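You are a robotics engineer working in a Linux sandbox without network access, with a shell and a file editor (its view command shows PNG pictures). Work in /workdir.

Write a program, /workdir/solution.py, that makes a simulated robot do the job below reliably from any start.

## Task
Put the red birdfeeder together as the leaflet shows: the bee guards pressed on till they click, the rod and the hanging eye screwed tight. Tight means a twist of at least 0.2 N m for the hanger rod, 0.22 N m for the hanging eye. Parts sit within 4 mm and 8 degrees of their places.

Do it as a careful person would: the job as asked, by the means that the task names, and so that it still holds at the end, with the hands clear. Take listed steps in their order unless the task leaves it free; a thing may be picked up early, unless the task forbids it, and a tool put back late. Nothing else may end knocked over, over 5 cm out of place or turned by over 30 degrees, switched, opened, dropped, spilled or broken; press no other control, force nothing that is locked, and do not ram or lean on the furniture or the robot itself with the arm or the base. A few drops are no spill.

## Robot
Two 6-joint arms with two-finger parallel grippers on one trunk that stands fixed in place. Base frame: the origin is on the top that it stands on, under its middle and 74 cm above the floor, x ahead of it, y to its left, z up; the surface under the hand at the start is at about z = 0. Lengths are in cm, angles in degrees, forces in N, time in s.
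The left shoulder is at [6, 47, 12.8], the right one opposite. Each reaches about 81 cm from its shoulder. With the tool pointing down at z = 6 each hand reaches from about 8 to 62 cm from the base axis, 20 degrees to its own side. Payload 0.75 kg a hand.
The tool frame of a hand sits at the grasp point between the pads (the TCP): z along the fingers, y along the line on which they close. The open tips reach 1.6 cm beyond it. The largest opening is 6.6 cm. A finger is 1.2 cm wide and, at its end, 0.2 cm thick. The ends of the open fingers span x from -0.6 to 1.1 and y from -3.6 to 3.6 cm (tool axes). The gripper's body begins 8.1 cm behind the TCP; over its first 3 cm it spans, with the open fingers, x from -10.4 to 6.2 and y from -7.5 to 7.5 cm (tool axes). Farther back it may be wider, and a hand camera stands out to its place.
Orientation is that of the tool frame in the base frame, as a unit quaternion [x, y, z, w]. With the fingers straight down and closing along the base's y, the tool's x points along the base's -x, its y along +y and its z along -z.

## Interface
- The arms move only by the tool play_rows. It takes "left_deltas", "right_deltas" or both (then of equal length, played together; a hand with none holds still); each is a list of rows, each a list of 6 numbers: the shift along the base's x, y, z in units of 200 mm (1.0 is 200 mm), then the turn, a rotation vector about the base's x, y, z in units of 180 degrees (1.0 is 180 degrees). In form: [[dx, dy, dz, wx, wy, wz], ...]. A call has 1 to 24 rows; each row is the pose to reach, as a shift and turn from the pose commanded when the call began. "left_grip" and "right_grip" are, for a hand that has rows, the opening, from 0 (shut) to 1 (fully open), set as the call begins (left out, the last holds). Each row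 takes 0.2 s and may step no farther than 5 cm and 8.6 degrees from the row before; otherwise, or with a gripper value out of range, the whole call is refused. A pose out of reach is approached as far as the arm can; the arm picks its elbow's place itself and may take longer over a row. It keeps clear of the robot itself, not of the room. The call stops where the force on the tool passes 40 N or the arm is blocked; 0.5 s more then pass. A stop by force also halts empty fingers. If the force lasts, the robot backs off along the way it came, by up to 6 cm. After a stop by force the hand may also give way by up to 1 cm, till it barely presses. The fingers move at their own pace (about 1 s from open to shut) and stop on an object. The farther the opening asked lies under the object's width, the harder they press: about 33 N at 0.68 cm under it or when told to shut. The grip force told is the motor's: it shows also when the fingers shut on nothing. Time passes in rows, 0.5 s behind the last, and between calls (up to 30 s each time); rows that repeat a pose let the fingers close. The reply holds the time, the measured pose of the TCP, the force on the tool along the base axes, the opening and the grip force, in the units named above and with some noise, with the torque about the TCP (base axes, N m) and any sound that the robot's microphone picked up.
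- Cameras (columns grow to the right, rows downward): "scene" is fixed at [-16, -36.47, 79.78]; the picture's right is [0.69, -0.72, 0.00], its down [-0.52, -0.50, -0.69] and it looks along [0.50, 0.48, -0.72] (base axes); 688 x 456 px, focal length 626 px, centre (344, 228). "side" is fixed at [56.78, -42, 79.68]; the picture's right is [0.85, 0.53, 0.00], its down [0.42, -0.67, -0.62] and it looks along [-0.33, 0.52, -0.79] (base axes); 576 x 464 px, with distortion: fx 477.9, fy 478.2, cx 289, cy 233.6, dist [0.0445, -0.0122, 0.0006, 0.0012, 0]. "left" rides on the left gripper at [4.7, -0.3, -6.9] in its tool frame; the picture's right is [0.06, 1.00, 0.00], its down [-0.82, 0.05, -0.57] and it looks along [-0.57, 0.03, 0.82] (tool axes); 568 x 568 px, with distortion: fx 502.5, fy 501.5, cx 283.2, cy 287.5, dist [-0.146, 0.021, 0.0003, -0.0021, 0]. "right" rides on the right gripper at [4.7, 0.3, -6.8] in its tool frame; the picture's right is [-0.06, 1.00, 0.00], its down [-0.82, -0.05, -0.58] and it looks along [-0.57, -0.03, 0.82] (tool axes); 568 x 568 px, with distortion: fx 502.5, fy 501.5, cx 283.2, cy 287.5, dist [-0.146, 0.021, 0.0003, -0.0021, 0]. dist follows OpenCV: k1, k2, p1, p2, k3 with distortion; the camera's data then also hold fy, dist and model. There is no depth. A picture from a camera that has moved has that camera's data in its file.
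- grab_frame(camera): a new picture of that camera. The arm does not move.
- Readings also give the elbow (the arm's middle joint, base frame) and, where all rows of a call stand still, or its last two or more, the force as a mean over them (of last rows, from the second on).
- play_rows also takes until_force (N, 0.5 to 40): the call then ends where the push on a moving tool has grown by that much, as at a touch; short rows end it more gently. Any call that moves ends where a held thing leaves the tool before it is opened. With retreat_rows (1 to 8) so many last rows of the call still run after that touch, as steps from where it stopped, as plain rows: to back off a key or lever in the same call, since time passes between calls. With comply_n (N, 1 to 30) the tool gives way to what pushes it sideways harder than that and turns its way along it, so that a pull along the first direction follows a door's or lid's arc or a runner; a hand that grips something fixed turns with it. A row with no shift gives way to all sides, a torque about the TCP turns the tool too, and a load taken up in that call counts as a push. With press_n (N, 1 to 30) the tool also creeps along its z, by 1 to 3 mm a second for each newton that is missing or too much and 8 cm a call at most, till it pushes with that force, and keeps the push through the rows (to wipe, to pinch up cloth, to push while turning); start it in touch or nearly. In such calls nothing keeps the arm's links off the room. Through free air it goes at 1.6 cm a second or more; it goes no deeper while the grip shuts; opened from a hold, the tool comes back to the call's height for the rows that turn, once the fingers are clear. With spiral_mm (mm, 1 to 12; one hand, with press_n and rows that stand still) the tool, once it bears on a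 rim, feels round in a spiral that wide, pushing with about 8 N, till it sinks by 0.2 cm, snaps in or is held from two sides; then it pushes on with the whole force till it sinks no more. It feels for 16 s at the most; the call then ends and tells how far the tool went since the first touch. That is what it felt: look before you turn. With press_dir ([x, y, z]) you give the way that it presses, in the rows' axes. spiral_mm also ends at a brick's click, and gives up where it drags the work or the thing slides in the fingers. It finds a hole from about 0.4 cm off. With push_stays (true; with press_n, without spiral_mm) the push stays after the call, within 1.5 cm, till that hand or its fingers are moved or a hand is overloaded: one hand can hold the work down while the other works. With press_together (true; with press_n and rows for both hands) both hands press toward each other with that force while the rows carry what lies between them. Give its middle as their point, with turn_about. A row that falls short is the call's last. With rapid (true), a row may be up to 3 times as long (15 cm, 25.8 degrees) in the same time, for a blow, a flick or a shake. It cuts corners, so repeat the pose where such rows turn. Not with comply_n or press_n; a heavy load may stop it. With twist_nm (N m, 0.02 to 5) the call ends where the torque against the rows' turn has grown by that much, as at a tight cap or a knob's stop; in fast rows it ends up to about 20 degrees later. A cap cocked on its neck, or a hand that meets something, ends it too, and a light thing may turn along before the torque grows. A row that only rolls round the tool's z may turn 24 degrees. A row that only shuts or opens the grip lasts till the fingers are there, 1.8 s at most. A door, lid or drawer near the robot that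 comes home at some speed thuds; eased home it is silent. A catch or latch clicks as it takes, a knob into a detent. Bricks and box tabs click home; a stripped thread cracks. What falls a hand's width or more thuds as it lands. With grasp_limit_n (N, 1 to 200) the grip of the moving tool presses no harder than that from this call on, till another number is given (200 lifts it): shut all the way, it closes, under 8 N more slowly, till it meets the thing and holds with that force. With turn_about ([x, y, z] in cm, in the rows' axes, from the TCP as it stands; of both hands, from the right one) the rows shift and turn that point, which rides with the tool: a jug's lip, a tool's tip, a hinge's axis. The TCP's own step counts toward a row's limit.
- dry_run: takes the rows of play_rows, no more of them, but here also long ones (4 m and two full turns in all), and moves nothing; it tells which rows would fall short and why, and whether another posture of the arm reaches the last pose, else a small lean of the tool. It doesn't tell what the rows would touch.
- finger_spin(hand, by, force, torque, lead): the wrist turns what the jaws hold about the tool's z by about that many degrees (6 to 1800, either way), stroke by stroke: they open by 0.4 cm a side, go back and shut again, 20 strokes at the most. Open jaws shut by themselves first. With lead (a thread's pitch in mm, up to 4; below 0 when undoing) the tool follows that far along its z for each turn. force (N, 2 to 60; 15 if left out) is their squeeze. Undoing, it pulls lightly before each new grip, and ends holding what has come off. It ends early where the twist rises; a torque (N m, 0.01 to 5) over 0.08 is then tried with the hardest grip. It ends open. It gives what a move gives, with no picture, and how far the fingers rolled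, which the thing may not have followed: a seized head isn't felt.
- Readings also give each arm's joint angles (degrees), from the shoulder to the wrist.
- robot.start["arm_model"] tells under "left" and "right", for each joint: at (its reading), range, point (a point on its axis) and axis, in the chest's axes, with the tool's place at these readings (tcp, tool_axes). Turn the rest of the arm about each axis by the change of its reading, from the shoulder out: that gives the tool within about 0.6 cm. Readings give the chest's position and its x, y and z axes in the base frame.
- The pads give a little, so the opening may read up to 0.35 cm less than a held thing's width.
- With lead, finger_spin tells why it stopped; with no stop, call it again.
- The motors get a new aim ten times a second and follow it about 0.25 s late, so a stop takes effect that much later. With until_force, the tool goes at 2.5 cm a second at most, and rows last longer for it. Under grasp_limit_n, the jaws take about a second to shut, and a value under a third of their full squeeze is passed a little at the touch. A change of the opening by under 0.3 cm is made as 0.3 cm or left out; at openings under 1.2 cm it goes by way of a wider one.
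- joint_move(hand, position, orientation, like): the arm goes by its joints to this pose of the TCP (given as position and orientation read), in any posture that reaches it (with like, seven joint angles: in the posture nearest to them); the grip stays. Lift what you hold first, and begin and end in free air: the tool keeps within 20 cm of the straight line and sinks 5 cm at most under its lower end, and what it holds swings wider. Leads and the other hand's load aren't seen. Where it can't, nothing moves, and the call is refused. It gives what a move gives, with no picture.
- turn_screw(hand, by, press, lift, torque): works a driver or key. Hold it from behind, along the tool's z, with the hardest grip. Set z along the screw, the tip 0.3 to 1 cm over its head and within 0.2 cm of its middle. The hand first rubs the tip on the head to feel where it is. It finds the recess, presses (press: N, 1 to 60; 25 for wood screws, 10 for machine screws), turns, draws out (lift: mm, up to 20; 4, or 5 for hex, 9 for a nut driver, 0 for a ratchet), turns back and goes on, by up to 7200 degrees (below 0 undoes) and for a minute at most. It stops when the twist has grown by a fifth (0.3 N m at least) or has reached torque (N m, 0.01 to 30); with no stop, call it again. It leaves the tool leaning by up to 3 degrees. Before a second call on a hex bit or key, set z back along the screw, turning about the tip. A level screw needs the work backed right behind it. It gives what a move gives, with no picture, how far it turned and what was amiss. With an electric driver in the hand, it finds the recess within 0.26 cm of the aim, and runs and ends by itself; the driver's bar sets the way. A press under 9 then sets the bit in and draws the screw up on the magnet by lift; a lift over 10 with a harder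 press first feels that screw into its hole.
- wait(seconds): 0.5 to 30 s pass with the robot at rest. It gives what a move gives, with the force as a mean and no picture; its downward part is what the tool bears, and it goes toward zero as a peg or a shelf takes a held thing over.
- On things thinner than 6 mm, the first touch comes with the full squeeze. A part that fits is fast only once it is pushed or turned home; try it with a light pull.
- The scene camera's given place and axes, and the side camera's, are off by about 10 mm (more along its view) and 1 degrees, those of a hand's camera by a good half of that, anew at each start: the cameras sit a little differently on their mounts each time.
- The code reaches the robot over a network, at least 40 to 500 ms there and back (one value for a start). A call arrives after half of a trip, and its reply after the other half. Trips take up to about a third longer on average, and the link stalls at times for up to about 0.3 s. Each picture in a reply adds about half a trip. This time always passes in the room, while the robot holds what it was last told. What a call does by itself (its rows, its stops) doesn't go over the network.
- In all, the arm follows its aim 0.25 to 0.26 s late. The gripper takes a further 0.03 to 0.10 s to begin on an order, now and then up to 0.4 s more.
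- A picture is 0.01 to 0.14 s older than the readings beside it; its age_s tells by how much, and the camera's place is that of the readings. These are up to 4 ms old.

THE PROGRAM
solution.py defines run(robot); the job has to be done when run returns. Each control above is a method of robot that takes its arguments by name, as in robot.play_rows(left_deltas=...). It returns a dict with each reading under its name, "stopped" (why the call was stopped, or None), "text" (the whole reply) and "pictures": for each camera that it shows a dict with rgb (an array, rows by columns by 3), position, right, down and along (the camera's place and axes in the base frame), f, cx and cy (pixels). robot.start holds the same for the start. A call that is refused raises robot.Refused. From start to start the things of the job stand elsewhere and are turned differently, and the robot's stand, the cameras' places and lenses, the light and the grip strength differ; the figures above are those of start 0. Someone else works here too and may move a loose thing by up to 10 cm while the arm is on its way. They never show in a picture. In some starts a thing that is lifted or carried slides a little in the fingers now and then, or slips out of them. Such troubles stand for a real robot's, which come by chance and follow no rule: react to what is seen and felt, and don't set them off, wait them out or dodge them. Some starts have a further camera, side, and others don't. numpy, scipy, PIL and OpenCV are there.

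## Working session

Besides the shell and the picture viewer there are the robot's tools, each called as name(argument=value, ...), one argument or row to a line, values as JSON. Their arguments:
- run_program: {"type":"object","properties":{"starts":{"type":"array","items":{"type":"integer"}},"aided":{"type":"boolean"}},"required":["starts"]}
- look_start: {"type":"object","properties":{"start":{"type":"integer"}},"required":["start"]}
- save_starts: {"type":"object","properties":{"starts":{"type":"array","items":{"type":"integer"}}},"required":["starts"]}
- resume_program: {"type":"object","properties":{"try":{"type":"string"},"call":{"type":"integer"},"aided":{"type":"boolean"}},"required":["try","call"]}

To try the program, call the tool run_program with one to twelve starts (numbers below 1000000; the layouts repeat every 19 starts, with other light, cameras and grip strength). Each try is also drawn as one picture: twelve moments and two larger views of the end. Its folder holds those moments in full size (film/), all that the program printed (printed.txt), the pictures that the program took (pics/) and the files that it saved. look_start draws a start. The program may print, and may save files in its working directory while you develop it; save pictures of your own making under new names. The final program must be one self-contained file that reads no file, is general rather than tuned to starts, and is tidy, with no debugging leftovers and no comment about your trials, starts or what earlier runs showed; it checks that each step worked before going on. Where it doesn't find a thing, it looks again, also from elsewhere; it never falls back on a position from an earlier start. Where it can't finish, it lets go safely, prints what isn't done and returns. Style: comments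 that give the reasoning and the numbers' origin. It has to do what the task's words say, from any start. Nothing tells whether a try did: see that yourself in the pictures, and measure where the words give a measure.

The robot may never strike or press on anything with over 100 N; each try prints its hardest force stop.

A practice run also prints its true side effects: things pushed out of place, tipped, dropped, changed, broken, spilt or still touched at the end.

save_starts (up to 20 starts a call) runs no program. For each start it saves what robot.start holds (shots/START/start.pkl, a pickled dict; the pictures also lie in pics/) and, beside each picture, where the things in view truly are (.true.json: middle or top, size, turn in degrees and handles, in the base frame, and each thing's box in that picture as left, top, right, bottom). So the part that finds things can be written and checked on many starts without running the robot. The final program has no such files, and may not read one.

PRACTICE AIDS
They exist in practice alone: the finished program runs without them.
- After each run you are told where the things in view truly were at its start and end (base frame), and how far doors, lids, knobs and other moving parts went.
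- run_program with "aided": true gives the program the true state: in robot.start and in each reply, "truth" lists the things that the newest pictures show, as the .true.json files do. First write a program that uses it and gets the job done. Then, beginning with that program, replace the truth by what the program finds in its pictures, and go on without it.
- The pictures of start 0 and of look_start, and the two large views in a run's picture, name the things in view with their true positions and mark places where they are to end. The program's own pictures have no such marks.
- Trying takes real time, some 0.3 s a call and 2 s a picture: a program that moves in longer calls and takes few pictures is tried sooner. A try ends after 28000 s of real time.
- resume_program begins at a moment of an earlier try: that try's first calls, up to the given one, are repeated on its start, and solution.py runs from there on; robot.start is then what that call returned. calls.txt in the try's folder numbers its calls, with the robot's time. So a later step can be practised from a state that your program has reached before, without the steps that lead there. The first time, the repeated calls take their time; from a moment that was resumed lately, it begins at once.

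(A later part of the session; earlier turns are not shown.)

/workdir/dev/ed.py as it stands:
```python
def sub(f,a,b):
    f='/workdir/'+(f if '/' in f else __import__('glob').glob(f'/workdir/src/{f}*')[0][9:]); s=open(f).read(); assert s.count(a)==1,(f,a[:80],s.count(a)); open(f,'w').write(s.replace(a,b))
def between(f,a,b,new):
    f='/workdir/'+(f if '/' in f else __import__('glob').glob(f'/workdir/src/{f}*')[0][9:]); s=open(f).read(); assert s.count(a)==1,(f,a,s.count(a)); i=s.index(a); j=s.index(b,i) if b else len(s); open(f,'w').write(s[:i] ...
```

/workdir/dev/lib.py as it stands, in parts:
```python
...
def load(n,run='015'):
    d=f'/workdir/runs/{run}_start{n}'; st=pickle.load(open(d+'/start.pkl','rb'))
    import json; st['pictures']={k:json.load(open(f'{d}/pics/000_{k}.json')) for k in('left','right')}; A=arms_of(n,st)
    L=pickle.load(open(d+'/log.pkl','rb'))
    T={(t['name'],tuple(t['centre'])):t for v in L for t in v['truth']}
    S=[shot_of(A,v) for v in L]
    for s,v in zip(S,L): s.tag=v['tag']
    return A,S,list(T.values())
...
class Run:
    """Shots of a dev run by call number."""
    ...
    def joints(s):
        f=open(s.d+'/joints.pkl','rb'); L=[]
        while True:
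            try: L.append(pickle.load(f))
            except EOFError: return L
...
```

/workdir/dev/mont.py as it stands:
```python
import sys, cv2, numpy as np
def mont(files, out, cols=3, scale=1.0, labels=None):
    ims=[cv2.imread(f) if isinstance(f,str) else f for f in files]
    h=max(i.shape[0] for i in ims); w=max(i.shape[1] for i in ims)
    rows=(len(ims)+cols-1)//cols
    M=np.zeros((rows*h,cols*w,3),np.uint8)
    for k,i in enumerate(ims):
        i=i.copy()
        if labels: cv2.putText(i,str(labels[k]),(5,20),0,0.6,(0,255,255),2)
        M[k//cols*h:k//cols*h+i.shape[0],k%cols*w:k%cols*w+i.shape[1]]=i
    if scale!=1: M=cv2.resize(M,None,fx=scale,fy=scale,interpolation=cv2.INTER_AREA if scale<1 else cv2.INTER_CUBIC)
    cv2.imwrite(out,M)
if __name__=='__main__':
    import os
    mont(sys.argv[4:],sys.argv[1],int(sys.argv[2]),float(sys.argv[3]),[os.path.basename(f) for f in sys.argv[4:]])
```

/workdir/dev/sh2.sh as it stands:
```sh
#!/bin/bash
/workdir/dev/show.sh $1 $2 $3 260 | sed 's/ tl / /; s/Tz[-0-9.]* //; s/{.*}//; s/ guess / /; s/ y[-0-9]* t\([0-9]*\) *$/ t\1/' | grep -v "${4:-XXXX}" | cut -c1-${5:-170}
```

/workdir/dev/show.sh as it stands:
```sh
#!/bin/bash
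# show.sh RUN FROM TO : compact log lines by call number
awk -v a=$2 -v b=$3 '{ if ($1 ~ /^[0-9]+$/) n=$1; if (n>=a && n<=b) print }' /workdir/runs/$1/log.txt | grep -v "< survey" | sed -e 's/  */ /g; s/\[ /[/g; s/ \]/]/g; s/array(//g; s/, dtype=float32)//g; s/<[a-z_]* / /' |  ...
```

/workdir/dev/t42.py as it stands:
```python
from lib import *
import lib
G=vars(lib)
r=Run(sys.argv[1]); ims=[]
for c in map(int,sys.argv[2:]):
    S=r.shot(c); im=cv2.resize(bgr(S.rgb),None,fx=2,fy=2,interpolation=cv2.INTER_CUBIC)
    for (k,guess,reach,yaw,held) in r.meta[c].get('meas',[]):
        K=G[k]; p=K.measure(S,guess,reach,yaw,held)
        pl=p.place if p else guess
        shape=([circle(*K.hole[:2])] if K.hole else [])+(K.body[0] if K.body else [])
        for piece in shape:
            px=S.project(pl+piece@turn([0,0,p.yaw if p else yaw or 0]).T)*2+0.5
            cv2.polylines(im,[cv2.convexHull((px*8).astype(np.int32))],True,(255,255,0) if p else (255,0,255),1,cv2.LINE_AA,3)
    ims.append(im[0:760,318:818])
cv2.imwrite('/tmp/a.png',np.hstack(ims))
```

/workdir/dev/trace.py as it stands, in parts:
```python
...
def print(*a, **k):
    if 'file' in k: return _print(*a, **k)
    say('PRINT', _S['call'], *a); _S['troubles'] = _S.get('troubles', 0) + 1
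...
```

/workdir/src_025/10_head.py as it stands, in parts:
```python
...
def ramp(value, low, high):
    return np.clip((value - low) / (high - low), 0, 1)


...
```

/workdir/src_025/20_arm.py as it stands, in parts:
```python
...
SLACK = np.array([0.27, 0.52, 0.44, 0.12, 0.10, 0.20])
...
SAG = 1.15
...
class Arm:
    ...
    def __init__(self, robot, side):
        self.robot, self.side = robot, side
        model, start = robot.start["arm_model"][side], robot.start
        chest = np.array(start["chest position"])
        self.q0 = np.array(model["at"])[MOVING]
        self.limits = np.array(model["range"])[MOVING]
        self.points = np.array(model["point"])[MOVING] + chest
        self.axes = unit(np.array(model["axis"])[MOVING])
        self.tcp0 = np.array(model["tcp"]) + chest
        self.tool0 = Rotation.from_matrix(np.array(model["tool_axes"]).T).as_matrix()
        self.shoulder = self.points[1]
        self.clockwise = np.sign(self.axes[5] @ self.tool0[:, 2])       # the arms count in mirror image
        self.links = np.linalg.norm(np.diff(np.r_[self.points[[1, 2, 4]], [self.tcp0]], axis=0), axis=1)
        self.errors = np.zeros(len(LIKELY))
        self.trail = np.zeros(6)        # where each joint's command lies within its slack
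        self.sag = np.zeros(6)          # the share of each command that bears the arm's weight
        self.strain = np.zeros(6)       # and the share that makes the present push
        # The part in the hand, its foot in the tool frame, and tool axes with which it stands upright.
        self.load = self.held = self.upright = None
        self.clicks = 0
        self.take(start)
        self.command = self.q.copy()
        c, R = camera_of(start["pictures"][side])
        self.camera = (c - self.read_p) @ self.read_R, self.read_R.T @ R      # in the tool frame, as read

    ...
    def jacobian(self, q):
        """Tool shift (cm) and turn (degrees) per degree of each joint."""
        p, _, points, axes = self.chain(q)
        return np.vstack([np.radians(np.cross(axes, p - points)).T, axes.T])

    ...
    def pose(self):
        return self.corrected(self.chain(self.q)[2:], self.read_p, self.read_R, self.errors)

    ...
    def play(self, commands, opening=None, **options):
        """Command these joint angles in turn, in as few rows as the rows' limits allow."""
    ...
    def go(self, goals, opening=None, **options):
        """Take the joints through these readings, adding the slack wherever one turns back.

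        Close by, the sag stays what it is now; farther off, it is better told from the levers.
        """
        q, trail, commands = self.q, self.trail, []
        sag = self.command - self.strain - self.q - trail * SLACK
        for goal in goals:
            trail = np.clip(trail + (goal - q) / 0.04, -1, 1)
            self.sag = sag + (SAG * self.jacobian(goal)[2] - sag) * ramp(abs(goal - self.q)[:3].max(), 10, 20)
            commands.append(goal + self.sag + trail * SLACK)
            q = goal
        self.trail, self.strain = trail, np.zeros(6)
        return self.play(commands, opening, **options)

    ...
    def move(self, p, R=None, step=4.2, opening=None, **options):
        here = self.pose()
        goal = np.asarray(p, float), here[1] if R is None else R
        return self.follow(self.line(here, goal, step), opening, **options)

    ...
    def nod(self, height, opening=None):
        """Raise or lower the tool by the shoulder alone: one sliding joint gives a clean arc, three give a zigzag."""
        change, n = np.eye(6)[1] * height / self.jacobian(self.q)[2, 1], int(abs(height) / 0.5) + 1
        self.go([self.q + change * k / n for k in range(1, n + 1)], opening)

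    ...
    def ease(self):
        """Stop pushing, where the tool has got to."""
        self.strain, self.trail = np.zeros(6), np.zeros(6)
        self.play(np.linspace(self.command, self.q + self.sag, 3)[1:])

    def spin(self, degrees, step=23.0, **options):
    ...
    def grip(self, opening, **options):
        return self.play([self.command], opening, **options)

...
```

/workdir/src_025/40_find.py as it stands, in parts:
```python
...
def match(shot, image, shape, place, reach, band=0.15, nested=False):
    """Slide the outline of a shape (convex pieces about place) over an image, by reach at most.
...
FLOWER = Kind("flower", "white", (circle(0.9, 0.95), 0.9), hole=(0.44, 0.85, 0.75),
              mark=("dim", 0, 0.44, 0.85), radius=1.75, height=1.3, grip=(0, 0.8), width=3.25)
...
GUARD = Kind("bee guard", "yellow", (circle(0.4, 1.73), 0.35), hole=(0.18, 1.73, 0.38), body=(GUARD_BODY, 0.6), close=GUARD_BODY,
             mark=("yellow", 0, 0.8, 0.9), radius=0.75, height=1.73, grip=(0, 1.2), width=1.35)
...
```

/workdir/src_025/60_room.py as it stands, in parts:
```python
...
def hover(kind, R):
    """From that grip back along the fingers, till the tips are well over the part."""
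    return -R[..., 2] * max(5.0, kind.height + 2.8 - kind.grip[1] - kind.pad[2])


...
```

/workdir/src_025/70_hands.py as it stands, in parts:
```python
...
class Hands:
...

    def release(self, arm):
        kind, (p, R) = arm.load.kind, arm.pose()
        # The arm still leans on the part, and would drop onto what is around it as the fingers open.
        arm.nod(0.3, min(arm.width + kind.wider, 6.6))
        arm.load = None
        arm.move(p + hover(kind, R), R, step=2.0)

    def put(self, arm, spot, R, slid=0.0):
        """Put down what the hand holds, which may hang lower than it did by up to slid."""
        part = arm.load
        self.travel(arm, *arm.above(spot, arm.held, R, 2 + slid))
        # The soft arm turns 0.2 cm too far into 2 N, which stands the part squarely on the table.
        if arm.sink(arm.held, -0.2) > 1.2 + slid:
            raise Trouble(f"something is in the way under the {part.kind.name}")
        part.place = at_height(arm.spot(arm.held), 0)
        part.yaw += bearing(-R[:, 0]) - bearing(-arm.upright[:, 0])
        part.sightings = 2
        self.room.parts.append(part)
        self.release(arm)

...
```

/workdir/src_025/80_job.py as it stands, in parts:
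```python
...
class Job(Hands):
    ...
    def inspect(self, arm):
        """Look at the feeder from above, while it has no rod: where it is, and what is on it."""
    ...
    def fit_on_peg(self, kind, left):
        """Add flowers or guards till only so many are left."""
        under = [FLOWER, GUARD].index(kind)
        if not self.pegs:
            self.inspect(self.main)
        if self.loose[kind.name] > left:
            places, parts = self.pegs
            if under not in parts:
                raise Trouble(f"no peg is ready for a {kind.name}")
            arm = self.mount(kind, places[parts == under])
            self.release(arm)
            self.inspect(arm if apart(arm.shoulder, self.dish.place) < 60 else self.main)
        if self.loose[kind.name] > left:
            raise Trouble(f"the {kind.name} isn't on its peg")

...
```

```bash
cd /workdir/dev && cat > t58.py <<'E'
from lib import *
import re
rows=[]
for d in sorted(glob.glob('/workdir/runs/02[35]_start*')):
    r=Run(os.path.basename(d)); J=r.joints(); L=[]
    for b in J:
        if b['who'].startswith(('travel','release<','approach')) and not b['stopped'] and len(b['rows'])>1:
            A=r.A[b['side']]; step=b['rows'][-1]-b['rows'][-2]
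            res=b['c1']-b['q1']-SAG*A.jacobian(b['q1'])[2]
            L.append(np.r_[res,step,A.jacobian(b['q1'])[2]])
    L=np.array(L); out=[]
    for j in range(5):
        up=L[L[:,6+j]>0.3,j]; dn=L[L[:,6+j]<-0.3,j]
        out.append('%5.2f+-%.2f (%.2f)'%((np.median(up)+np.median(dn))/2,(np.median(up)-np.median(dn))/2,(up.std()+dn.std())/2))
    print(d[-2:],*out)
E
OMP_NUM_THREADS=1 python3 t58.py
```

```text
41  2.19+-2.43 (1.16) -0.27+-0.86 (1.19)  0.14+-0.51 (1.60)  0.27+-0.29 (12.07) -0.09+-0.21 (6.40)
42 -0.08+-0.22 (0.07) -0.21+-0.66 (0.39) -0.00+-0.56 (0.52)  0.15+-0.22 (0.07) -0.01+-0.22 (0.30)
43  0.05+-0.14 (0.10) -0.19+-0.60 (0.42)  0.07+-0.37 (0.60)  0.15+-0.12 (0.08) -0.05+-0.12 (0.40)
44 -0.01+-0.27 (0.23) -0.25+-0.77 (0.41)  0.11+-0.40 (0.53) -0.01+-0.13 (0.27) -0.02+-0.21 (0.33)
45  0.01+-0.25 (0.04) -0.24+-0.61 (0.45)  0.07+-0.63 (0.75) -0.18+-0.10 (0.12) -0.07+-0.24 (0.52)
46  0.06+-0.25 (0.16) -0.21+-0.58 (1.08)  0.11+-0.58 (1.53)  0.01+-0.04 (0.03) -0.09+-0.24 (1.10)
47 -0.08+-0.25 (0.12) -0.14+-0.69 (0.37)  0.00+-0.46 (0.37)   nan+-nan (nan) -0.01+-0.20 (0.25)
48 -0.01+-0.24 (0.07) -0.27+-0.70 (0.46)  0.12+-0.48 (0.43)  0.20+-0.17 (0.08) -0.15+-0.14 (0.23)
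49  0.04+-0.30 (0.03) -0.30+-0.76 (0.34)  0.16+-0.35 (0.47) -0.01+-0.12 (0.14) -0.15+-0.10 (0.34)
50  0.05+-0.21 (0.17) -0.20+-0.65 (0.33)  0.05+-0.56 (0.39) -0.03+-0.11 (0.24) -0.13+-0.23 (0.30)
51 -0.01+-0.29 (0.11) -0.34+-0.78 (0.46)  0.17+-0.39 (0.42)  0.23+-0.20 (0.11) -0.09+-0.11 (0.23)
52 -0.09+-0.43 (0.06) -0.18+-0.60 (0.34) -0.07+-0.52 (0.46) -0.03+-0.06 (0.06)  0.00+-0.19 (0.33)
54  0.02+-0.37 (0.26) -0.19+-0.63 (0.38)  0.05+-0.52 (0.55) -0.18+-0.14 (0.03) -0.03+-0.17 (0.35)
55  0.03+-0.45 (0.25) -0.16+-0.46 (0.33) -0.11+-0.60 (0.41)   nan+-nan (nan)  0.01+-0.18 (0.33)
56  0.07+-0.28 (0.13) -0.22+-0.54 (0.31)  0.11+-0.46 (0.41)  0.15+-0.03 (0.01) -0.13+-0.20 (0.32)
57 -0.14+-0.29 (0.11) -0.04+-0.55 (0.27)  0.05+-0.47 (0.29) -0.12+-0.25 (0.00) -0.04+-0.23 (0.24)
58 -0.01+-0.50 (0.12) -0.27+-0.72 (0.31) -0.02+-0.53 (0.43)  0.26+-0.32 (0.17) -0.11+-0.09 (0.30)
59  0.03+-0.26 (0.11) -0.15+-0.64 (0.26)  0.11+-0.45 (0.39)  0.20+-0.10 (0.00) -0.04+-0.23 (0.31)
60 -0.06+-0.19 (0.08) -0.25+-0.77 (0.32)  0.14+-0.44 (0.49)  0.01+-0.20 (0.10) -0.13+-0.17 (0.30)
61  0.01+-0.23 (0.04) -0.18+-0.74 (0.26) -0.01+-0.43 (0.33)  0.29+-0.33 (0.01)  0.00+-0.17 (0.22)
62 -0.01+-0.24 (0.13) -0.15+-0.61 (0.36)  0.15+-0.33 (0.46)  0.16+-0.31 (0.03) -0.10+-0.08 (0.41)
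63   nan+-nan (nan) -0.18+-0.71 (0.42) -0.02+-0.47 (0.59)   nan+-nan (nan)  0.04+-0.24 (0.37)
64  0.00+-0.24 (0.11) -0.19+-0.67 (0.41)  0.02+-0.47 (0.56)  0.03+-0.22 (0.08) -0.08+-0.12 (0.39)
65 -0.08+-0.26 (0.11) -0.18+-0.61 (0.25) -0.01+-0.58 (0.33)  0.02+-0.05 (0.03)  0.01+-0.15 (0.26)
numpy/_core/fromnumeric.py:3860: RuntimeWarning: Mean of empty slice.
  return _methods._mean(a, axis=axis, dtype=dtype,
numpy/_core/_methods.py:144: RuntimeWarning: invalid value encountered in scalar divide
  ret = ret.dtype.type(ret / rcount)
numpy/_core/_methods.py:222: RuntimeWarning: Degrees of freedom <= 0 for slice
  ret = _var(a, axis=axis, dtype=dtype, out=out, ddof=ddof,
numpy/_core/_methods.py:180: RuntimeWarning: invalid value encountered in divide
  arrmean = um.true_divide(arrmean, div, out=arrmean,
numpy/_core/_methods.py:214: RuntimeWarning: invalid value encountered in scalar divide
  ret = ret.dtype.type(ret / rcount)
```

```bash
cd /workdir/dev && cat > t59.py <<'E'
import glob,re,sys,os,numpy as np
np.set_printoptions(precision=2,suppress=True)
n=0
for d in sorted(sum([glob.glob(f'/workdir/runs/{r}_start*') for r in sys.argv[1:]],[])):
    prev=None; kind=''
    for l in open(d+'/log.txt'):
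        if l.startswith('> pick'): kind=l.split('[')[0].split(' ',4)[4]; prev=None; n+=1
        m=re.match(r'  (\d+) \d+ ([lr]) (\S+) .* w([\d.]+) foot \[(.*?)\] T\[(.*?)\] y\S+ t(\d+)',l)
        if m:
            f=np.array(m.group(5).split(),float); t=np.array(m.group(6).split(),float); e=t-f; who=m.group(3); tilt=int(m.group(7))
            if who.startswith('lift') and (abs(e[2])>0.25 or tilt>8) and kind!='eye': print(d[-11:],m.group(1),kind,who,'dz',e[2].round(2),'tilt',tilt,'w',m.group(4))
            elif who.startswith('lift') and abs(e[2])>0.4: print(d[-11:],m.group(1),kind,who,'dz',e[2].round(2),'tilt',tilt,'w',m.group(4))
            elif prev is not None and who.startswith('travel') and (np.linalg.norm(e-prev[0])>0.3 or abs(tilt-prev[1])>8 and kind!='eye') and not (kind=='eye' and 'put' in who): print(d[-11:],m.group(1),kind,who,'jump',e-prev[0],'tilt',prev[1],tilt,'w',m.group(4))
            prev=e,tilt
print(n,'picks')
E
python3 t59.py 020 023 025
```

```text
020_start31 51 cover travel<sight jump [-0.15 -0.16 -0.25] tilt 0 1 w 2.90
020_start31 76 flower travel<sight jump [ 0.4  -0.09  0.05] tilt 0 0 w 3.28
020_start31 103 flower travel<sight jump [ 0.33  0.   -0.  ] tilt 0 0 w 3.22
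020_start31 126 flower travel<sight jump [ 0.25 -0.25 -0.14] tilt 1 1 w 3.32
020_start31 173 flower travel<sight jump [ 0.4  -0.02  0.01] tilt 1 1 w 3.24
020_start31 195 bee guard travel<sight jump [ 0.3  -0.17  0.02] tilt 0 1 w 1.36
020_start31 378 rod travel<sight jump [-0.29  0.17 -0.01] tilt 1 1 w 0.84
020_start31 499 eye lift<pick dz -1.98 tilt 90 w 0.00
020_start31 531 eye travel<sight jump [ 0.13 -0.26 -0.54] tilt 0 2 w 2.36
020_start32 48 dish travel<put jump [-0.19 -0.04 -0.59] tilt 0 3 w 1.08
020_start32 419 rod travel<put jump [-0.38  0.34 -0.24] tilt 2 7 w 0.81
020_start32 436 rod travel<sight jump [-0.15  0.3  -0.01] tilt 0 5 w 0.74
020_start32 616 eye travel<sight jump [ 0.31 -0.05 -0.07] tilt 1 1 w 2.39
020_start33 51 cover travel<sight jump [ 0.28 -0.02 -0.14] tilt 0 1 w 2.84
020_start33 76 flower travel<sight jump [-0.49  0.22  0.05] tilt 1 1 w 3.25
020_start33 99 flower travel<sight jump [-0.35  0.19  0.03] tilt 0 2 w 3.31
020_start33 121 flower travel<sight jump [-0.33  0.12 -0.08] tilt 0 2 w 3.19
020_start33 186 bee guard travel<sight jump [-0.32 -0.1   0.06] tilt 0 1 w 1.36
020_start33 249 bee guard travel<sight jump [-0.22  0.27 -0.08] tilt 0 1 w 1.42
020_start33 391 rod travel<sight jump [ 0.37 -0.02 -0.06] tilt 0 2 w 0.87
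020_start33 499 moat travel<sight jump [ 0.38 -0.24 -0.01] tilt 0 1 w 4.76
020_start34 78 flower travel<sight jump [-0.21 -0.38  0.05] tilt 1 1 w 3.17
020_start34 194 flower travel<sight jump [-0.16  0.25 -0.07] tilt 0 1 w 3.33
020_start34 241 bee guard travel<sight jump [-0.34 -0.1  -0.04] tilt 0 1 w 1.41
020_start34 264 bee guard travel<sight jump [-0.26  0.22 -0.03] tilt 0 1 w 1.38
020_start34 499 moat travel<sight jump [ 0.35 -0.17 -0.12] tilt 0 1 w 4.83
020_start35 59 dish travel<put jump [-0.17  0.14 -0.63] tilt 0 3 w 1.10
020_start35 234 bee guard travel<sight jump [-0.29 -0.13 -0.07] tilt 0 1 w 1.36
020_start35 277 bee guard travel<sight jump [-0.14 -0.27  0.  ] tilt 0 0 w 1.36
020_start37 50 cover travel<sight jump [ 0.22 -0.14 -0.16] tilt 0 1 w 2.85
020_start37 73 flower travel<sight jump [-0.24 -0.34 -0.  ] tilt 0 1 w 3.19
020_start37 101 flower travel<sight jump [-0.31 -0.09 -0.11] tilt 1 1 w 3.21
020_start37 125 flower travel<sight jump [-0.33 -0.12 -0.08] tilt 1 1 w 3.23
020_start37 145 flower travel<sight jump [-0.3   0.14 -0.04] tilt 0 1 w 3.31
020_start37 167 flower travel<sight jump [-0.33  0.1  -0.09] tilt 0 1 w 3.19
020_start37 200 bee guard travel<sight jump [-0.21 -0.32  0.03] tilt 1 1 w 1.40
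020_start37 519 moat travel<sight jump [ 0.35 -0.27 -0.25] tilt 0 1 w 4.84
020_start39 48 dish travel<put jump [-0.05 -0.19 -0.36] tilt 1 2 w 1.09
020_start39 66 cover travel<put jump [-0.   -0.01 -0.43] tilt 1 3 w 2.89
020_start40 372 rod travel<sight jump [0.27 0.16 0.08] tilt 1 0 w 0.76
020_start40 377 rod travel<put jump [-0.57  0.47 -0.11] tilt 0 6 w 0.76
023_start41 59 dish travel<put jump [-0.01 -0.06 -0.46] tilt 0 3 w 1.10
023_start41 124 flower travel<sight jump [0.05 0.35 0.01] tilt 1 1 w 3.25
023_start41 172 flower travel<sight jump [ 0.31  0.21 -0.  ] tilt 0 1 w 3.33
023_start41 196 flower travel<sight jump [ 0.34 -0.1   0.07] tilt 1 2 w 3.19
023_start41 264 bee guard travel<sight jump [ 0.37 -0.19  0.06] tilt 0 0 w 1.39
023_start42 95 flower travel<sight jump [0.13 0.28 0.01] tilt 0 1 w 3.20
023_start42 116 flower travel<sight jump [ 0.52 -0.15 -0.07] tilt 0 1 w 3.20
023_start42 169 flower travel<sight jump [ 0.3   0.37 -0.03] tilt 1 1 w 3.20
023_start42 193 flower travel<sight jump [ 0.36 -0.09  0.04] tilt 0 1 w 3.16
023_start42 214 bee guard travel<sight jump [ 0.43 -0.35  0.04] tilt 1 1 w 1.39
023_start42 234 bee guard travel<sight jump [0.34 0.14 0.02] tilt 0 1 w 1.39
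023_start42 255 bee guard travel<sight jump [ 0.28 -0.14  0.04] tilt 1 1 w 1.36
023_start42 494 moat travel<sight jump [-0.4   0.21 -0.1 ] tilt 1 1 w 4.76
023_start43 178 flower travel<sight jump [-0.02  0.04 -0.38] tilt 0 4 w 3.18
023_start43 517 eye lift<pick dz -3.02 tilt 105 w 0.00
023_start43 533 eye lift<pick dz -0.96 tilt 108 w 3.12
023_start44 50 dish travel<put jump [ 0.02  0.12 -0.29] tilt 0 2 w 1.11
023_start44 93 flower travel<sight jump [0.3  0.16 0.04] tilt 1 1 w 3.24
023_start44 170 flower travel<sight jump [ 0.21 -0.26  0.05] tilt 1 0 w 3.32
023_start44 195 flower travel<sight jump [ 0.53 -0.2   0.2 ] tilt 0 1 w 3.21
023_start44 217 bee guard travel<sight jump [ 0.34 -0.02  0.  ] tilt 0 1 w 1.38
023_start44 291 bee guard travel<sight jump [ 0.05 -0.38  0.1 ] tilt 1 0 w 1.40
023_start44 494 moat travel<sight jump [-0.22  0.21  0.05] tilt 0 1 w 4.78
023_start45 156 flower travel<sight jump [ 0.26  0.08 -0.2 ] tilt 1 2 w 3.33
023_start45 191 flower travel<sight jump [ 0.23  0.04 -0.2 ] tilt 0 1 w 3.20
023_start45 564 moat travel<sight jump [-0.12  0.38 -0.04] tilt 0 1 w 4.71
023_start49 50 dish travel<put jump [-0.15  0.04 -0.44] tilt 1 2 w 1.12
023_start49 187 flower travel<sight jump [-0.3  -0.11  0.03] tilt 0 0 w 3.31
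023_start50 101 flower travel<sight jump [ 0.41 -0.09  0.03] tilt 0 0 w 3.32
023_start50 372 rod travel<sight jump [-0.3   0.11  0.01] tilt 2 1 w 0.78
023_start50 459 moat travel<sight jump [-0.32  0.11 -0.06] tilt 0 1 w 4.80
023_start51 48 dish travel<put jump [-0.06 -0.15 -0.32] tilt 1 2 w 1.11
023_start51 543 eye travel<sight jump [ 0.33 -0.03 -0.21] tilt 0 1 w 2.37
023_start52 77 flower travel<sight jump [-0.34  0.2  -0.  ] tilt 1 2 w 3.24
023_start52 121 flower travel<sight jump [-0.35  0.19  0.03] tilt 0 1 w 3.20
023_start52 394 rod travel<sight jump [ 0.23 -0.23 -0.08] tilt 1 1 w 0.84
023_start52 492 moat travel<sight jump [ 0.38 -0.15 -0.03] tilt 0 1 w 4.76
023_start52 515 eye lift<pick dz -2.52 tilt 108 w 2.92
025_start54 59 dish travel<put jump [-0.01  0.13 -0.4 ] tilt 0 2 w 1.07
025_start56 52 cover travel<sight jump [ 0.09 -0.27 -0.17] tilt 0 1 w 2.85
025_start56 102 flower travel<sight jump [-0.3  -0.12 -0.08] tilt 1 1 w 3.23
025_start56 186 bee guard travel<sight jump [-0.18 -0.33 -0.  ] tilt 2 1 w 1.40
025_start56 223 bee guard travel<sight jump [-0.45 -0.08 -0.04] tilt 0 2 w 1.40
025_start56 382 rod travel<sight jump [ 0.09 -0.31 -0.01] tilt 1 1 w 0.70
025_start56 478 moat travel<sight jump [ 0.35 -0.34 -0.08] tilt 0 0 w 4.85
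025_start56 522 eye travel<sight jump [-0.09 -0.4  -0.08] tilt 0 1 w 2.38
025_start58 68 cover travel<put jump [ 0.17  0.05 -0.33] tilt 1 2 w 2.88
025_start58 594 eye travel<sight jump [ 0.   -0.07 -0.38] tilt 0 1 w 2.37
025_start60 143 flower travel<sight jump [ 0.15 -0.25  0.08] tilt 0 1 w 3.21
025_start60 169 flower travel<sight jump [0.4  0.15 0.14] tilt 0 1 w 3.33
025_start60 191 flower travel<sight jump [ 0.46 -0.29  0.26] tilt 0 1 w 3.32
025_start60 259 bee guard travel<sight jump [ 0.37 -0.31  0.09] tilt 0 1 w 1.36
025_start60 280 bee guard travel<sight jump [0.28 0.08 0.18] tilt 0 0 w 1.36
025_start60 302 bee guard travel<sight jump [ 0.4  -0.24  0.1 ] tilt 1 1 w 1.36
025_start60 403 rod travel<sight jump [-0.16  0.19  0.2 ] tilt 1 0 w 0.69
025_start60 510 moat travel<sight jump [-0.12  0.31  0.21] tilt 0 1 w 4.84
025_start60 550 eye travel<sight jump [ 0.29 -0.13 -0.03] tilt 1 1 w 2.39
025_start61 82 flower travel<sight jump [ 0.48 -0.06 -0.02] tilt 0 1 w 3.22
025_start61 107 flower travel<sight jump [ 0.12  0.35 -0.08] tilt 1 1 w 3.22
025_start61 167 flower travel<sight jump [0.33 0.3  0.01] tilt 1 0 w 3.29
025_start61 196 flower travel<sight jump [ 0.28 -0.22  0.03] tilt 0 0 w 3.32
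025_start61 218 bee guard travel<sight jump [ 0.31 -0.01  0.07] tilt 0 1 w 1.39
025_start61 240 bee guard travel<sight jump [0.35 0.09 0.  ] tilt 0 1 w 1.37
025_start61 322 bee guard travel<sight jump [ 0.4  -0.14  0.02] tilt 1 0 w 1.40
025_start61 412 rod travel<sight jump [-0.29  0.19 -0.01] tilt 1 0 w 0.70
025_start61 514 moat travel<sight jump [-0.51  0.15 -0.1 ] tilt 0 1 w 4.76
025_start61 574 eye travel<sight jump [-0.3   0.04 -0.06] tilt 1 0 w 2.40
025_start63 91 flower travel<sight jump [ 0.24  0.16 -0.15] tilt 0 1 w 3.22
025_start64 152 flower travel<sight jump [ 0.26  0.18 -0.03] tilt 0 1 w 3.29
025_start64 207 bee guard travel<sight jump [ 0.29  0.05 -0.1 ] tilt 0 2 w 1.36
025_start64 255 bee guard travel<sight jump [ 0.31 -0.23  0.07] tilt 0 1 w 1.40
025_start64 480 moat travel<sight jump [-0.13  0.4   0.01] tilt 1 1 w 4.74
590 picks
```

```bash
cd /workdir/dev && cat ed.py && python3 - <<'E'
from ed import *
sub('20','''        self.sag = np.zeros(6)          # the share of each command that bears the arm's weight
        self.strain = np.zeros(6)       # and the share that makes the present push
''','''        self.strain = np.zeros(6)       # the share of each command that makes the present push
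''')
sub('20','''            self.sag = sag + (SAG * self.jacobian(goal)[2] - sag) * ramp(abs(goal - self.q)[:3].max(), 10, 20)
            commands.append(goal + self.sag + trail * SLACK)
''','''            far = ramp(abs(goal - self.q)[:3].max(), 10, 20)
            commands.append(goal + (1 - far) * sag + far * SAG * self.jacobian(goal)[2] + trail * SLACK)
''')
sub('20','''        """Stop pushing, where the tool has got to."""
        self.strain, self.trail = np.zeros(6), np.zeros(6)
        self.play(np.linspace(self.command, self.q + self.sag, 3)[1:])
''','''        """Stop pushing or leaning, where the tool has got to: command just what bears the arm's weight."""
        self.strain, self.trail = np.zeros(6), np.zeros(6)
        self.play(np.linspace(self.command, self.q + SAG * self.jacobian(self.q)[2], 3)[1:])
''')
between('70','    def release(self, arm):','    def put(self','''    def release(self, arm):
        """Let go and draw back. An arm that still leaned on the part would drop as the fingers open."""
        kind, width = arm.load.kind, arm.width
        arm.ease()
        arm.nod(0.2, min(width + kind.wider, 6.6))
        arm.load = None
        if arm.width < width + 1.2:       # the tips have spread against something, such as a flower's cup
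            arm.grip(width + 0.4)
        p, R = arm.pose()
        arm.move(p + hover(kind, R), R, step=2.0)

''')
sub('80','''        under = [FLOWER, GUARD].index(kind)
        if not self.pegs:
            self.inspect(self.main)
''','''        under = [FLOWER, GUARD].index(kind)
        if kind is GUARD:       # in case a flower has come off again
            self.fit_on_peg(FLOWER, 0)
        if not self.pegs:
            self.inspect(self.main)
''')
sub('80','''        if not self.pegs:
            self.inspect(self.main)
        peg = self.pressed.argmin()
''','''        self.fit_on_peg(GUARD, 0)
        peg = self.pressed.argmin()
''')
E
grep -n "self.sag\|arm.sag" ../src/*; OMP_NUM_THREADS=1 python3 t53.py 025 2>&1 | tail -30 | cut -c1-200
```

```text
def sub(f,a,b):
    f='/workdir/'+(f if '/' in f else __import__('glob').glob(f'/workdir/src/{f}*')[0][9:]); s=open(f).read(); assert s.count(a)==1,(f,a[:80],s.count(a)); open(f,'w').write(s.replace(a,b))
def between(f,a,b,new):
    f='/workdir/'+(f if '/' in f else __import__('glob').glob(f'/workdir/src/{f}*')[0][9:]); s=open(f).read(); assert s.count(a)==1,(f,a,s.count(a)); i=s.index(a); j=s.index(b,i) if b else len(s); open(f,'w').write(s[:i]+new+s[j:])
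cover 0 12 zerr 0.10+-0.07 corr along -0.03+-0.08 across +-0.02 wig 0 fail 0 tilt>8 0
eye 0 12 zerr 0.06+-0.05 corr along -0.00+-0.13 across +-0.08 wig 4 fail 1 tilt>8 0
flower -16 2 zerr -0.05+-0.05 corr along 0.10+-0.00 across +-0.00 wig 0 fail 0 tilt>8 0
flower 0 35 zerr 0.03+-0.05 corr along -0.02+-0.15 across +-0.13 wig 1 fail 1 tilt>8 1
flower 8 8 zerr -0.01+-0.10 corr along -0.02+-0.05 across +-0.05 wig 1 fail 0 tilt>8 0
flower 16 16 zerr 0.01+-0.07 corr along 0.01+-0.08 across +-0.05 wig 0 fail 0 tilt>8 0
moat 0 9 zerr 0.09+-0.07 corr along -0.02+-0.10 across +-0.11 wig 1 fail 0 tilt>8 0
moat 8 2 zerr -0.07+-0.07 corr along -0.12+-0.12 across +-0.35 wig 0 fail 0 tilt>8 0
rod 0 11 zerr 0.01+-0.04 corr along 0.06+-0.10 across +-0.11 wig 2 fail 0 tilt>8 0
025_start54 209 bee 0 [ 0.1  -0.01  0.03 -0.05  0.09] (1, True, 1)
025_start54 230 bee 8 [-0.02  0.05  0.06 -0.19  0.12] (1, True, 1)
025_start54 298 bee 16 [-0.14  0.11  0.15  0.17  0.1 ] (1, False, 1)
025_start54 310 bee 16 [-0.2   0.14  0.12  0.31  0.06] (1, False, 1)
025_start54 573 eye 0 [-0.03 -0.02  0.25  0.27  0.07] (1, True, 1)
025_start56 187 bee 16 [ 0.02  0.15 -0.    0.15 -0.17] (1, False, 8)
025_start56 224 bee -16 [ 0.08 -0.   -0.05  0.07 -0.12] (1, True, 6)
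025_start56 523 eye 0 [ 0.05 -0.02 -0.03  0.35 -0.2 ] (1, True, 2)
025_start58 555 moat 0 [ 0.04  0.1  -0.05 -0.34 -0.12] (1, True, 3)
025_start59 261 bee 0 [-0.03 -0.06 -0.01 -0.14 -0.14] (1, True, 2)
025_start60 303 bee -16 [-0.13  0.17  0.15 -0.19  0.05] (1, True, 5)
025_start60 404 rod 0 [-0.1   0.21  0.22  0.17 -0.1 ] (1, True, 2)
025_start60 551 eye 0 [ 0.03  0.08  0.02  0.22 -0.01] (1, False, 1)
025_start61 290 bee 16 [ 0.08  0.02 -0.1   0.22 -0.01] (1, False, 6)
025_start61 323 bee -16 [ 0.02 -0.04  0.02 -0.   -0.1 ] (1, True, 10)
025_start61 575 eye 0 [ 0.13  0.15  0.    0.21 -0.24] (1, True, 2)
025_start64 181 flower 8 [ 0.13 -0.06 -0.04 -0.27 -0.07] (1, True, 2)
025_start65 197 flower 0 [ 0.06  0.84  0.73 -0.35  0.07] (1, False, 48)
025_start65 466 rod 0 [ 0.02  0.01  0.05  0.21 -0.21] (1, True, 2)
[-0.04  0.08  0.08]
[('54', np.float64(0.25)), ('55', np.float64(0.02)), ('56', np.float64(-0.02)), ('57', np.float64(-0.06)), ('58', np.float64(0.11)), ('59', np.float64(0.07)), ('60', np.float64(0.21)), ('61', np.float
```

```bash
cd /workdir && dev/sh2.sh 025_start54 292 330 "XXXX" 170 | cut -c1-160; echo; dev/sh2.sh 025_start65 190 208 "XXXX" 170 | cut -c1-160
```

```text
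 292 382 r aim [8.59 -20.42 3.] [-0.6 17.3] y88 F [-0.2 0.7 0.4] w3.59 
 293 383 r nod [8.64 -20.59 2.61] [-0.6 16.4] y88 F [1.1 -0.4 0.2] w3.59 
 294 384 r grip [8.61 -20.6 2.54] [-0.6 16.4] y88 F [0.7 0.4 2.3] w1.41 
 MEAS 295 pick bee guard held [8.61 -20.53 -0.] -> [-0.07 0.02] body:0.73 probe:2.86 T[9. -20.6 0.] t1
 296 386 r lift [8.62 -20.51 4.79] [-0.6 16.7] y88 F [-0.8 0.1 -1.8] w1.41 foot [8.67 -20.39 2.23] T[9. -20.6 2.3] t1
> sight 296 right [35.22 7.38 -0.] lean16
 297 390 r travel [35.68 7.85 11.02] [8.2 14.4] y60 F [1.7 3. 0.] w1.41 foot [35.83 7.89 8.46] T[36. 7.8 8.6] t1
 MEAS 298 sight bee guard held [35.73 7.94 8.5] -> [-0.03 0.] body:0.82 probe:2.84 T[36. 7.8 8.6] t1
 MEAS 298 sight peg [35.22 7.38 -0.] -> [-0.08 0.17] hole:0.65,0.95 probe:871.20 T[31.2 5.2 0.] t0
> insert 298 right [35.14 7.55 5.55] lean16
 299 392 r approach [35.18 7.47 8.03] [7.8 13.6] y60 F [3.9 7.9 0.1] w1.41 foot [35.3 7.48 5.47] T[35.5 7.4 5.6] t1
 300 393 r nod [35.09 7.45 8.68] [8.1 14.3] y60 F [3. 5.8 -0.5] w1.41 foot [35.23 7.5 6.11] T[35.5 7.4 6.3] t1
 301 394 r aim [34.99 7.41 8.66] [7.9 14.] y60 F [0.7 0.1 -1.2] w1.41 foot [35.12 7.45 6.09] T[35.3 7.4 6.3] t1
 302 394 r aim [35.01 7.62 8.8] [8.1 14.6] y60 F [1.6 3.7 -0.4] w1.41 foot [35.15 7.68 6.24] T[35.4 7.6 6.4] t0
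 303 396 r nod [34.93 7.59 7.9] [7.5 14.1] y59 F [-2.1 -4.2 3.4] w1.41 foot [35.04 7.63 5.34] T[35.3 7.6 5.5] t0
 304 397 r nod [35.03 7.71 7.87] [7.6 13.9] y59 F [-2.7 -4.5 8.] w1.41 foot [35.14 7.74 5.31] T[35.4 7.7 5.5] t1
 305 401 r wiggle [35.04 7.83 7.87] [7.9 14.2] y60 F [0. -1.4 7.4] w1.41 foot [35.17 7.87 5.3] T[35.4 7.8 5.5] t1
 insert False
 306 402 r nod [34.99 7.68 7.92] [7.8 13.7] y60 F [3.4 5.5 0.9] w1.41 foot [35.11 7.7 5.36] T[35.3 7.6 5.5] t1
 307 403 r nod [34.89 7.5 8.68] [8. 13.9] y60 F [-0.1 0.8 -0.5] w1.41 foot [35.02 7.53 6.12] T[35.2 7.5 6.3] t1
 308 404 r nod [34.96 7.63 9.53] [8.3 14.8] y60 F [3.7 5.6 -0.5] w1.41 foot [35.1 7.7 6.97] T[35.3 7.6 7.1] t1
> sight 308 right [35.22 7.38 -0.] lean16
 309 406 r travel [35.91 7.6 11.97] [8.5 14.7] y60 F [-0.1 -0.6 0.4] w1.41 foot [36.07 7.66 9.4] T[36.3 7.6 9.6] t1
 MEAS 310 sight bee guard held [35.95 7.71 9.42] -> [-0.04 -0.] body:0.79 probe:2.85 T[36.3 7.6 9.6] t1
 MEAS 310 sight peg [35.22 7.38 -0.] -> [-0.03 0.18] hole:0.64,0.95 probe:908.67 T[31.2 5.2 0.] t0
> insert 310 right [35.19 7.56 5.55] lean16
 311 407 r approach [35.15 7.6 8.] [8. 13.8] y60 F [3.9 7.6 -0.4] w1.41 foot [35.28 7.62 5.44] T[35.5 7.5 5.6] t1
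 312 408 r nod [35.11 7.44 8.3] [8. 13.5] y60 F [2.2 3.2 -1.5] w1.41 foot [35.25 7.45 5.74] T[35.5 7.4 5.9] t1
 313 409 r nod [35.11 7.49 8.56] [8.1 13.7] y60 F [1.9 2.3 -2.2] w1.41 foot [35.26 7.51 6.] T[35.5 7.4 6.1] t1
 314 410 r aim [35.06 7.51 8.62] [8. 13.9] y60 F [1.3 3.3 -0.9] w1.41 foot [35.2 7.54 6.06] T[35.4 7.5 6.2] t1
 315 411 r nod [35.01 7.62 7.99] [7.9 14.] y60 F [-0.2 -0.2 1.8] w1.41 foot [35.14 7.65 5.43] T[35.4 7.6 5.6] t1
 316 412 r nod [34.99 7.64 7.88] [7.9 14.] y60 F [-1.3 -3.1 7.] w1.41 foot [35.12 7.67 5.32] T[35.4 7.6 5.5] t1
 317 413 r nod [35.07 7.66 7.87] [7.9 14.1] y60 F [-3.5 -5.7 11.6] w1.41 foot [35.2 7.7 5.31] T[35.4 7.6 5.5] t1
 318 417 r wiggle [35.09 7.84 7.85] [8. 14.1] y61 F [2.1 2.1 12.7] w1.41 foot [35.23 7.88 5.28] T[35.5 7.8 5.5] t1
 insert False
 319 418 r nod [34.97 7.64 7.89] [7.7 13.8] y61 F [3.4 7.2 2.1] w1.41 foot [35.1 7.66 5.33] T[35.3 7.6 5.5] t1
 320 419 r nod [34.9 7.56 8.49] [7.9 14.] y61 F [3.1 5.1 0.] w1.41 foot [35.04 7.59 5.93] T[35.3 7.5 6.1] t1
 321 420 r nod [34.91 7.58 9.33] [8.3 14.6] y61 F [4.4 5.5 -0.2] w1.41 foot [35.07 7.64 6.77] T[35.3 7.5 6.9] t1
> sight 321 right [35.22 7.38 -0.] lean16
 322 422 r travel [35.87 7.74 12.] [8.4 14.7] y60 F [1.3 3. 2.] w1.41 foot [36.02 7.8 9.44] T[36.2 7.7 9.6] t1
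 MEAS 323 sight bee guard held [35.9 7.79 9.45] -> [-0.04 0.] body:0.80 probe:2.85 T[36.2 7.7 9.6] t1
 MEAS 323 sight peg [35.22 7.38 -0.] -> [0.04 0.3] hole:0.65,0.96 probe:895.20 T[31.3 5.2 0.] t0
> insert 323 right [35.26 7.68 5.55] lean16
 324 423 r approach [35.12 7.67 7.85] [8.3 13.6] y60 F [4.6 7.7 -0.5] w1.41 foot [35.26 7.68 5.29] T[35.5 7.6 5.4] t1
 325 424 r nod [35.08 7.59 8.37] [8.3 13.8] y60 F [3. 5. -0.4] w1.41 foot [35.23 7.61 5.81] T[35.4 7.5 6.] t1
 326 425 r aim [35.08 7.61 8.4] [8.3 13.8] y60 F [2.2 5.3 -1.3] w1.41 foot [35.23 7.63 5.84] T[35.4 7.5 6.] t1
 327 426 r nod [35.09 7.66 7.97] [8.3 13.9] y60 F [1.4 0.2 1.7] w1.41 foot [35.24 7.69 5.41] T[35.5 7.6 5.5] t1
 328 427 r nod [35.21 7.63 7.57] [8.1 13.7] y60 F [-2.1 -2.3 1.1] w1.41 foot [35.35 7.65 5.01] T[35.6 7.6 5.2] t1
 329 428 r nod [35.16 7.65 7.13] [8. 13.4] y60 F [-2. -5. 4.1] w1.41 foot [35.3 7.66 4.56] T[35.5 7.6 4.7] t1
 insert True
 330 429 r nod [35.11 7.51 6.74] [7.8 12.9] y60 F [2.8 4.7 1.4] w3.59 foot [35.23 7.49 4.18] T[35.5 7.6 4.8] t0

 190 308 l nod [28.44 -0.17 2.49] [0.5 -1.2] y-60 F [1.4 -0.9 1.1] w5.51 
 191 309 l aim [28.26 -0.03 2.26] [0. -0.6] y-60 F [-1.1 1. 0.8] w5.51 
 192 310 l nod [28.26 0.01 2.11] [-0.2 -0.5] y-60 F [-0.2 0.2 0.5] w5.51 
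 193 312 l grip [28.25 0.05 2.03] [-0.1 -0.3] y-60 F [0.8 -0.2 4.7] w3.31 
 MEAS 194 pick flower held [28.12 0.19 -0.] -> [0.05 0.04] held:0.83 T[28.5 0.2 0.] t0
 195 314 l lift [28.2 0.05 3.51] [-0.4 0.] y-60 F [0.4 0.2 -1.8] w3.31 foot [28.15 0.19 1.47] T[28.4 0.2 1.5] t0
> sight 195 left [25.71 21.37 -0.] lean0
 196 317 l travel [26.84 20.32 9.7] [-0.2 0.4] y-45 F [1.6 -2.5 0.5] w3.31 foot [26.76 20.46 7.66] T[27. 20.5 7.6] t1
 MEAS 197 sight flower held [26.74 20.5 7.66] -> [-0.01 -0.01] held:0.81 T[27. 20.5 7.6] t1
 MEAS 197 sight peg [25.71 21.37 -0.] -> [1.11 -0.08] hole:0.72,0.88 probe:571.55 T[30. 18.5 0.] t0
> insert 197 left [26.82 21.29 5.55] lean0
 198 318 l approach [26.95 20.93 8.99] [1.5 -1.7] y-44 F [2.9 -3.2 0.5] w3.31 foot [26.93 20.99 6.95] T[27.2 21. 6.9] t2
 199 319 l nod [26.9 21.11 8.08] [0.4 -1.] y-45 F [-0.1 -1.3 0.5] w3.31 foot [26.85 21.19 6.03] T[27.1 21.2 6.] t1
 200 321 l nod [26.86 21.16 6.89] [-0.8 0.4] y-45 F [-0.2 -1.6 5.7] w3.27 foot [26.76 21.29 4.85] T[26.8 21.5 3.8] t35
 201 322 l nod [26.82 21.22 6.28] [-1.6 1.2] y-45 F [-1.9 0.1 17.1] w3.15 foot [26.69 21.39 4.24] T[26.8 21.6 3.] t48
 202 326 l wiggle [26.95 21.14 6.25] [-1.4 1.3] y-46 F [-2. 1.3 18.1] w3.15 foot [26.84 21.3 4.22] T[26.9 21.5 3.] t48
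 insert False
 203 328 l nod [27.06 20.99 7.73] [0.5 -0.8] y-45 F [2.5 -2.6 -0.8] w3.15 foot [27.01 21.08 5.69] T[27.1 21.3 4.5] t45
 204 330 l nod [27.12 20.91 8.95] [1.7 -2.4] y-45 F [3.5 -3. -0.1] w3.15 foot [27.11 20.95 6.91] T[27.1 21.3 5.7] t43
> sight 204 left [25.71 21.37 -0.] lean0
 205 331 l travel [27.05 20.46 10.1] [0. 0.4] y-45 F [0.2 0.5 0.8] w3.15 foot [26.98 20.6 8.05] T[27.1 20.8 6.9] t47
 MEAS 206 sight flower held [26.93 20.62 8.03] -> [-0.07 0.46] held:0.24 T[27. 20.8 6.8] t47
PRINT 206 Trouble: the flower has moved in the fingers.
> recover 206
 207 332 l grip [27.02 20.45 10.05] [0. 0.7] y-45 F [-0.3 0.4 0.4] w3.15 foot [26.96 20.59 8.01] T[27. 20.8 6.8] t47
 208 333 l recover [27.01 20.38 11.56] [0. 0.3] y-45 F [-0.5 -0.7 -2.7] w3.15 foot [26.94 20.51 9.52] T[27. 20.7 8.3] t47
> put 209 left [24. 30. 0.] lean0
```

```bash
cd /workdir/dev && OMP_NUM_THREADS=1 python3 t42.py 025_start65 197 206; cat > t60.py <<'E'
import glob,re,sys,numpy as np
np.set_printoptions(precision=2,suppress=True)
O=[];A=[]
for d in sorted(sum([glob.glob(f'/workdir/runs/{r}_start*') for r in sys.argv[1:]],[])):
    tg=None
    for l in open(d+'/log.txt'):
        m=re.match(r'  MEAS (\d+) sight\S* peg .*-> \[(.*?)\]',l)
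        if m: O.append((np.hypot(*map(float,m.group(2).split())),d[-11:],m.group(1)))
        m=re.match(r'> insert \d+ (\w+) \[(.*?)\]',l)
        if m: tg=np.array(m.group(2).split(),float); sh=np.array([6,47 if m.group(1)=='left' else -47])
        m=re.match(r'  (\d+) \d+ [lr] approach<insert .* foot \[(.*?)\]',l)
        if m: A.append((np.hypot(*(tg[:2]-sh)),float(m.group(2).split()[2])-tg[2],tg[2]))
O.sort(); print(len(O),np.percentile([o[0] for o in O],[50,90,99]),O[-8:])
A=np.array(A)
for lo in range(20,70,5):
    m=(A[:,0]>=lo)&(A[:,0]<lo+5)
    if m.sum(): print(lo,m.sum(),np.percentile(A[m,1],[0,5,25,50,75,100]))
E
python3 t60.py 023 025
```

```text
246 [0.09 0.18 0.29] [(np.float64(0.24186773244895649), '023_start48', '211'), (np.float64(0.24515301344262524), '023_start48', '186'), (np.float64(0.2469817807045694), '023_start45', '271'), (np.float64(0.25), '023_start48', '234'), (np.float64(0.28071337695236404), '023_start47', '244'), (np.float64(0.3026549190084311), '025_start54', '323'), (np.float64(0.3101612483854165), '023_start45', '157'), (np.float64(1.1128791488746657), '025_start65', '197')]
25 4 [1.23 1.24 1.27 1.29 1.31 1.36]
30 27 [1.01 1.11 1.21 1.26 1.39 1.62]
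35 39 [0.94 1.09 1.18 1.32 1.49 1.68]
40 67 [0.37 0.67 0.99 1.18 1.46 1.8 ]
45 86 [0.13 0.47 0.86 1.08 1.22 1.75]
50 30 [0.25 0.33 0.75 0.95 1.09 1.31]
55 53 [0.03 0.09 0.47 0.68 1.   1.44]
60 32 [-0.26 -0.14  0.42  0.65  1.38  1.66]
65 1 [0.06 0.06 0.06 0.06 0.06 0.06]
```

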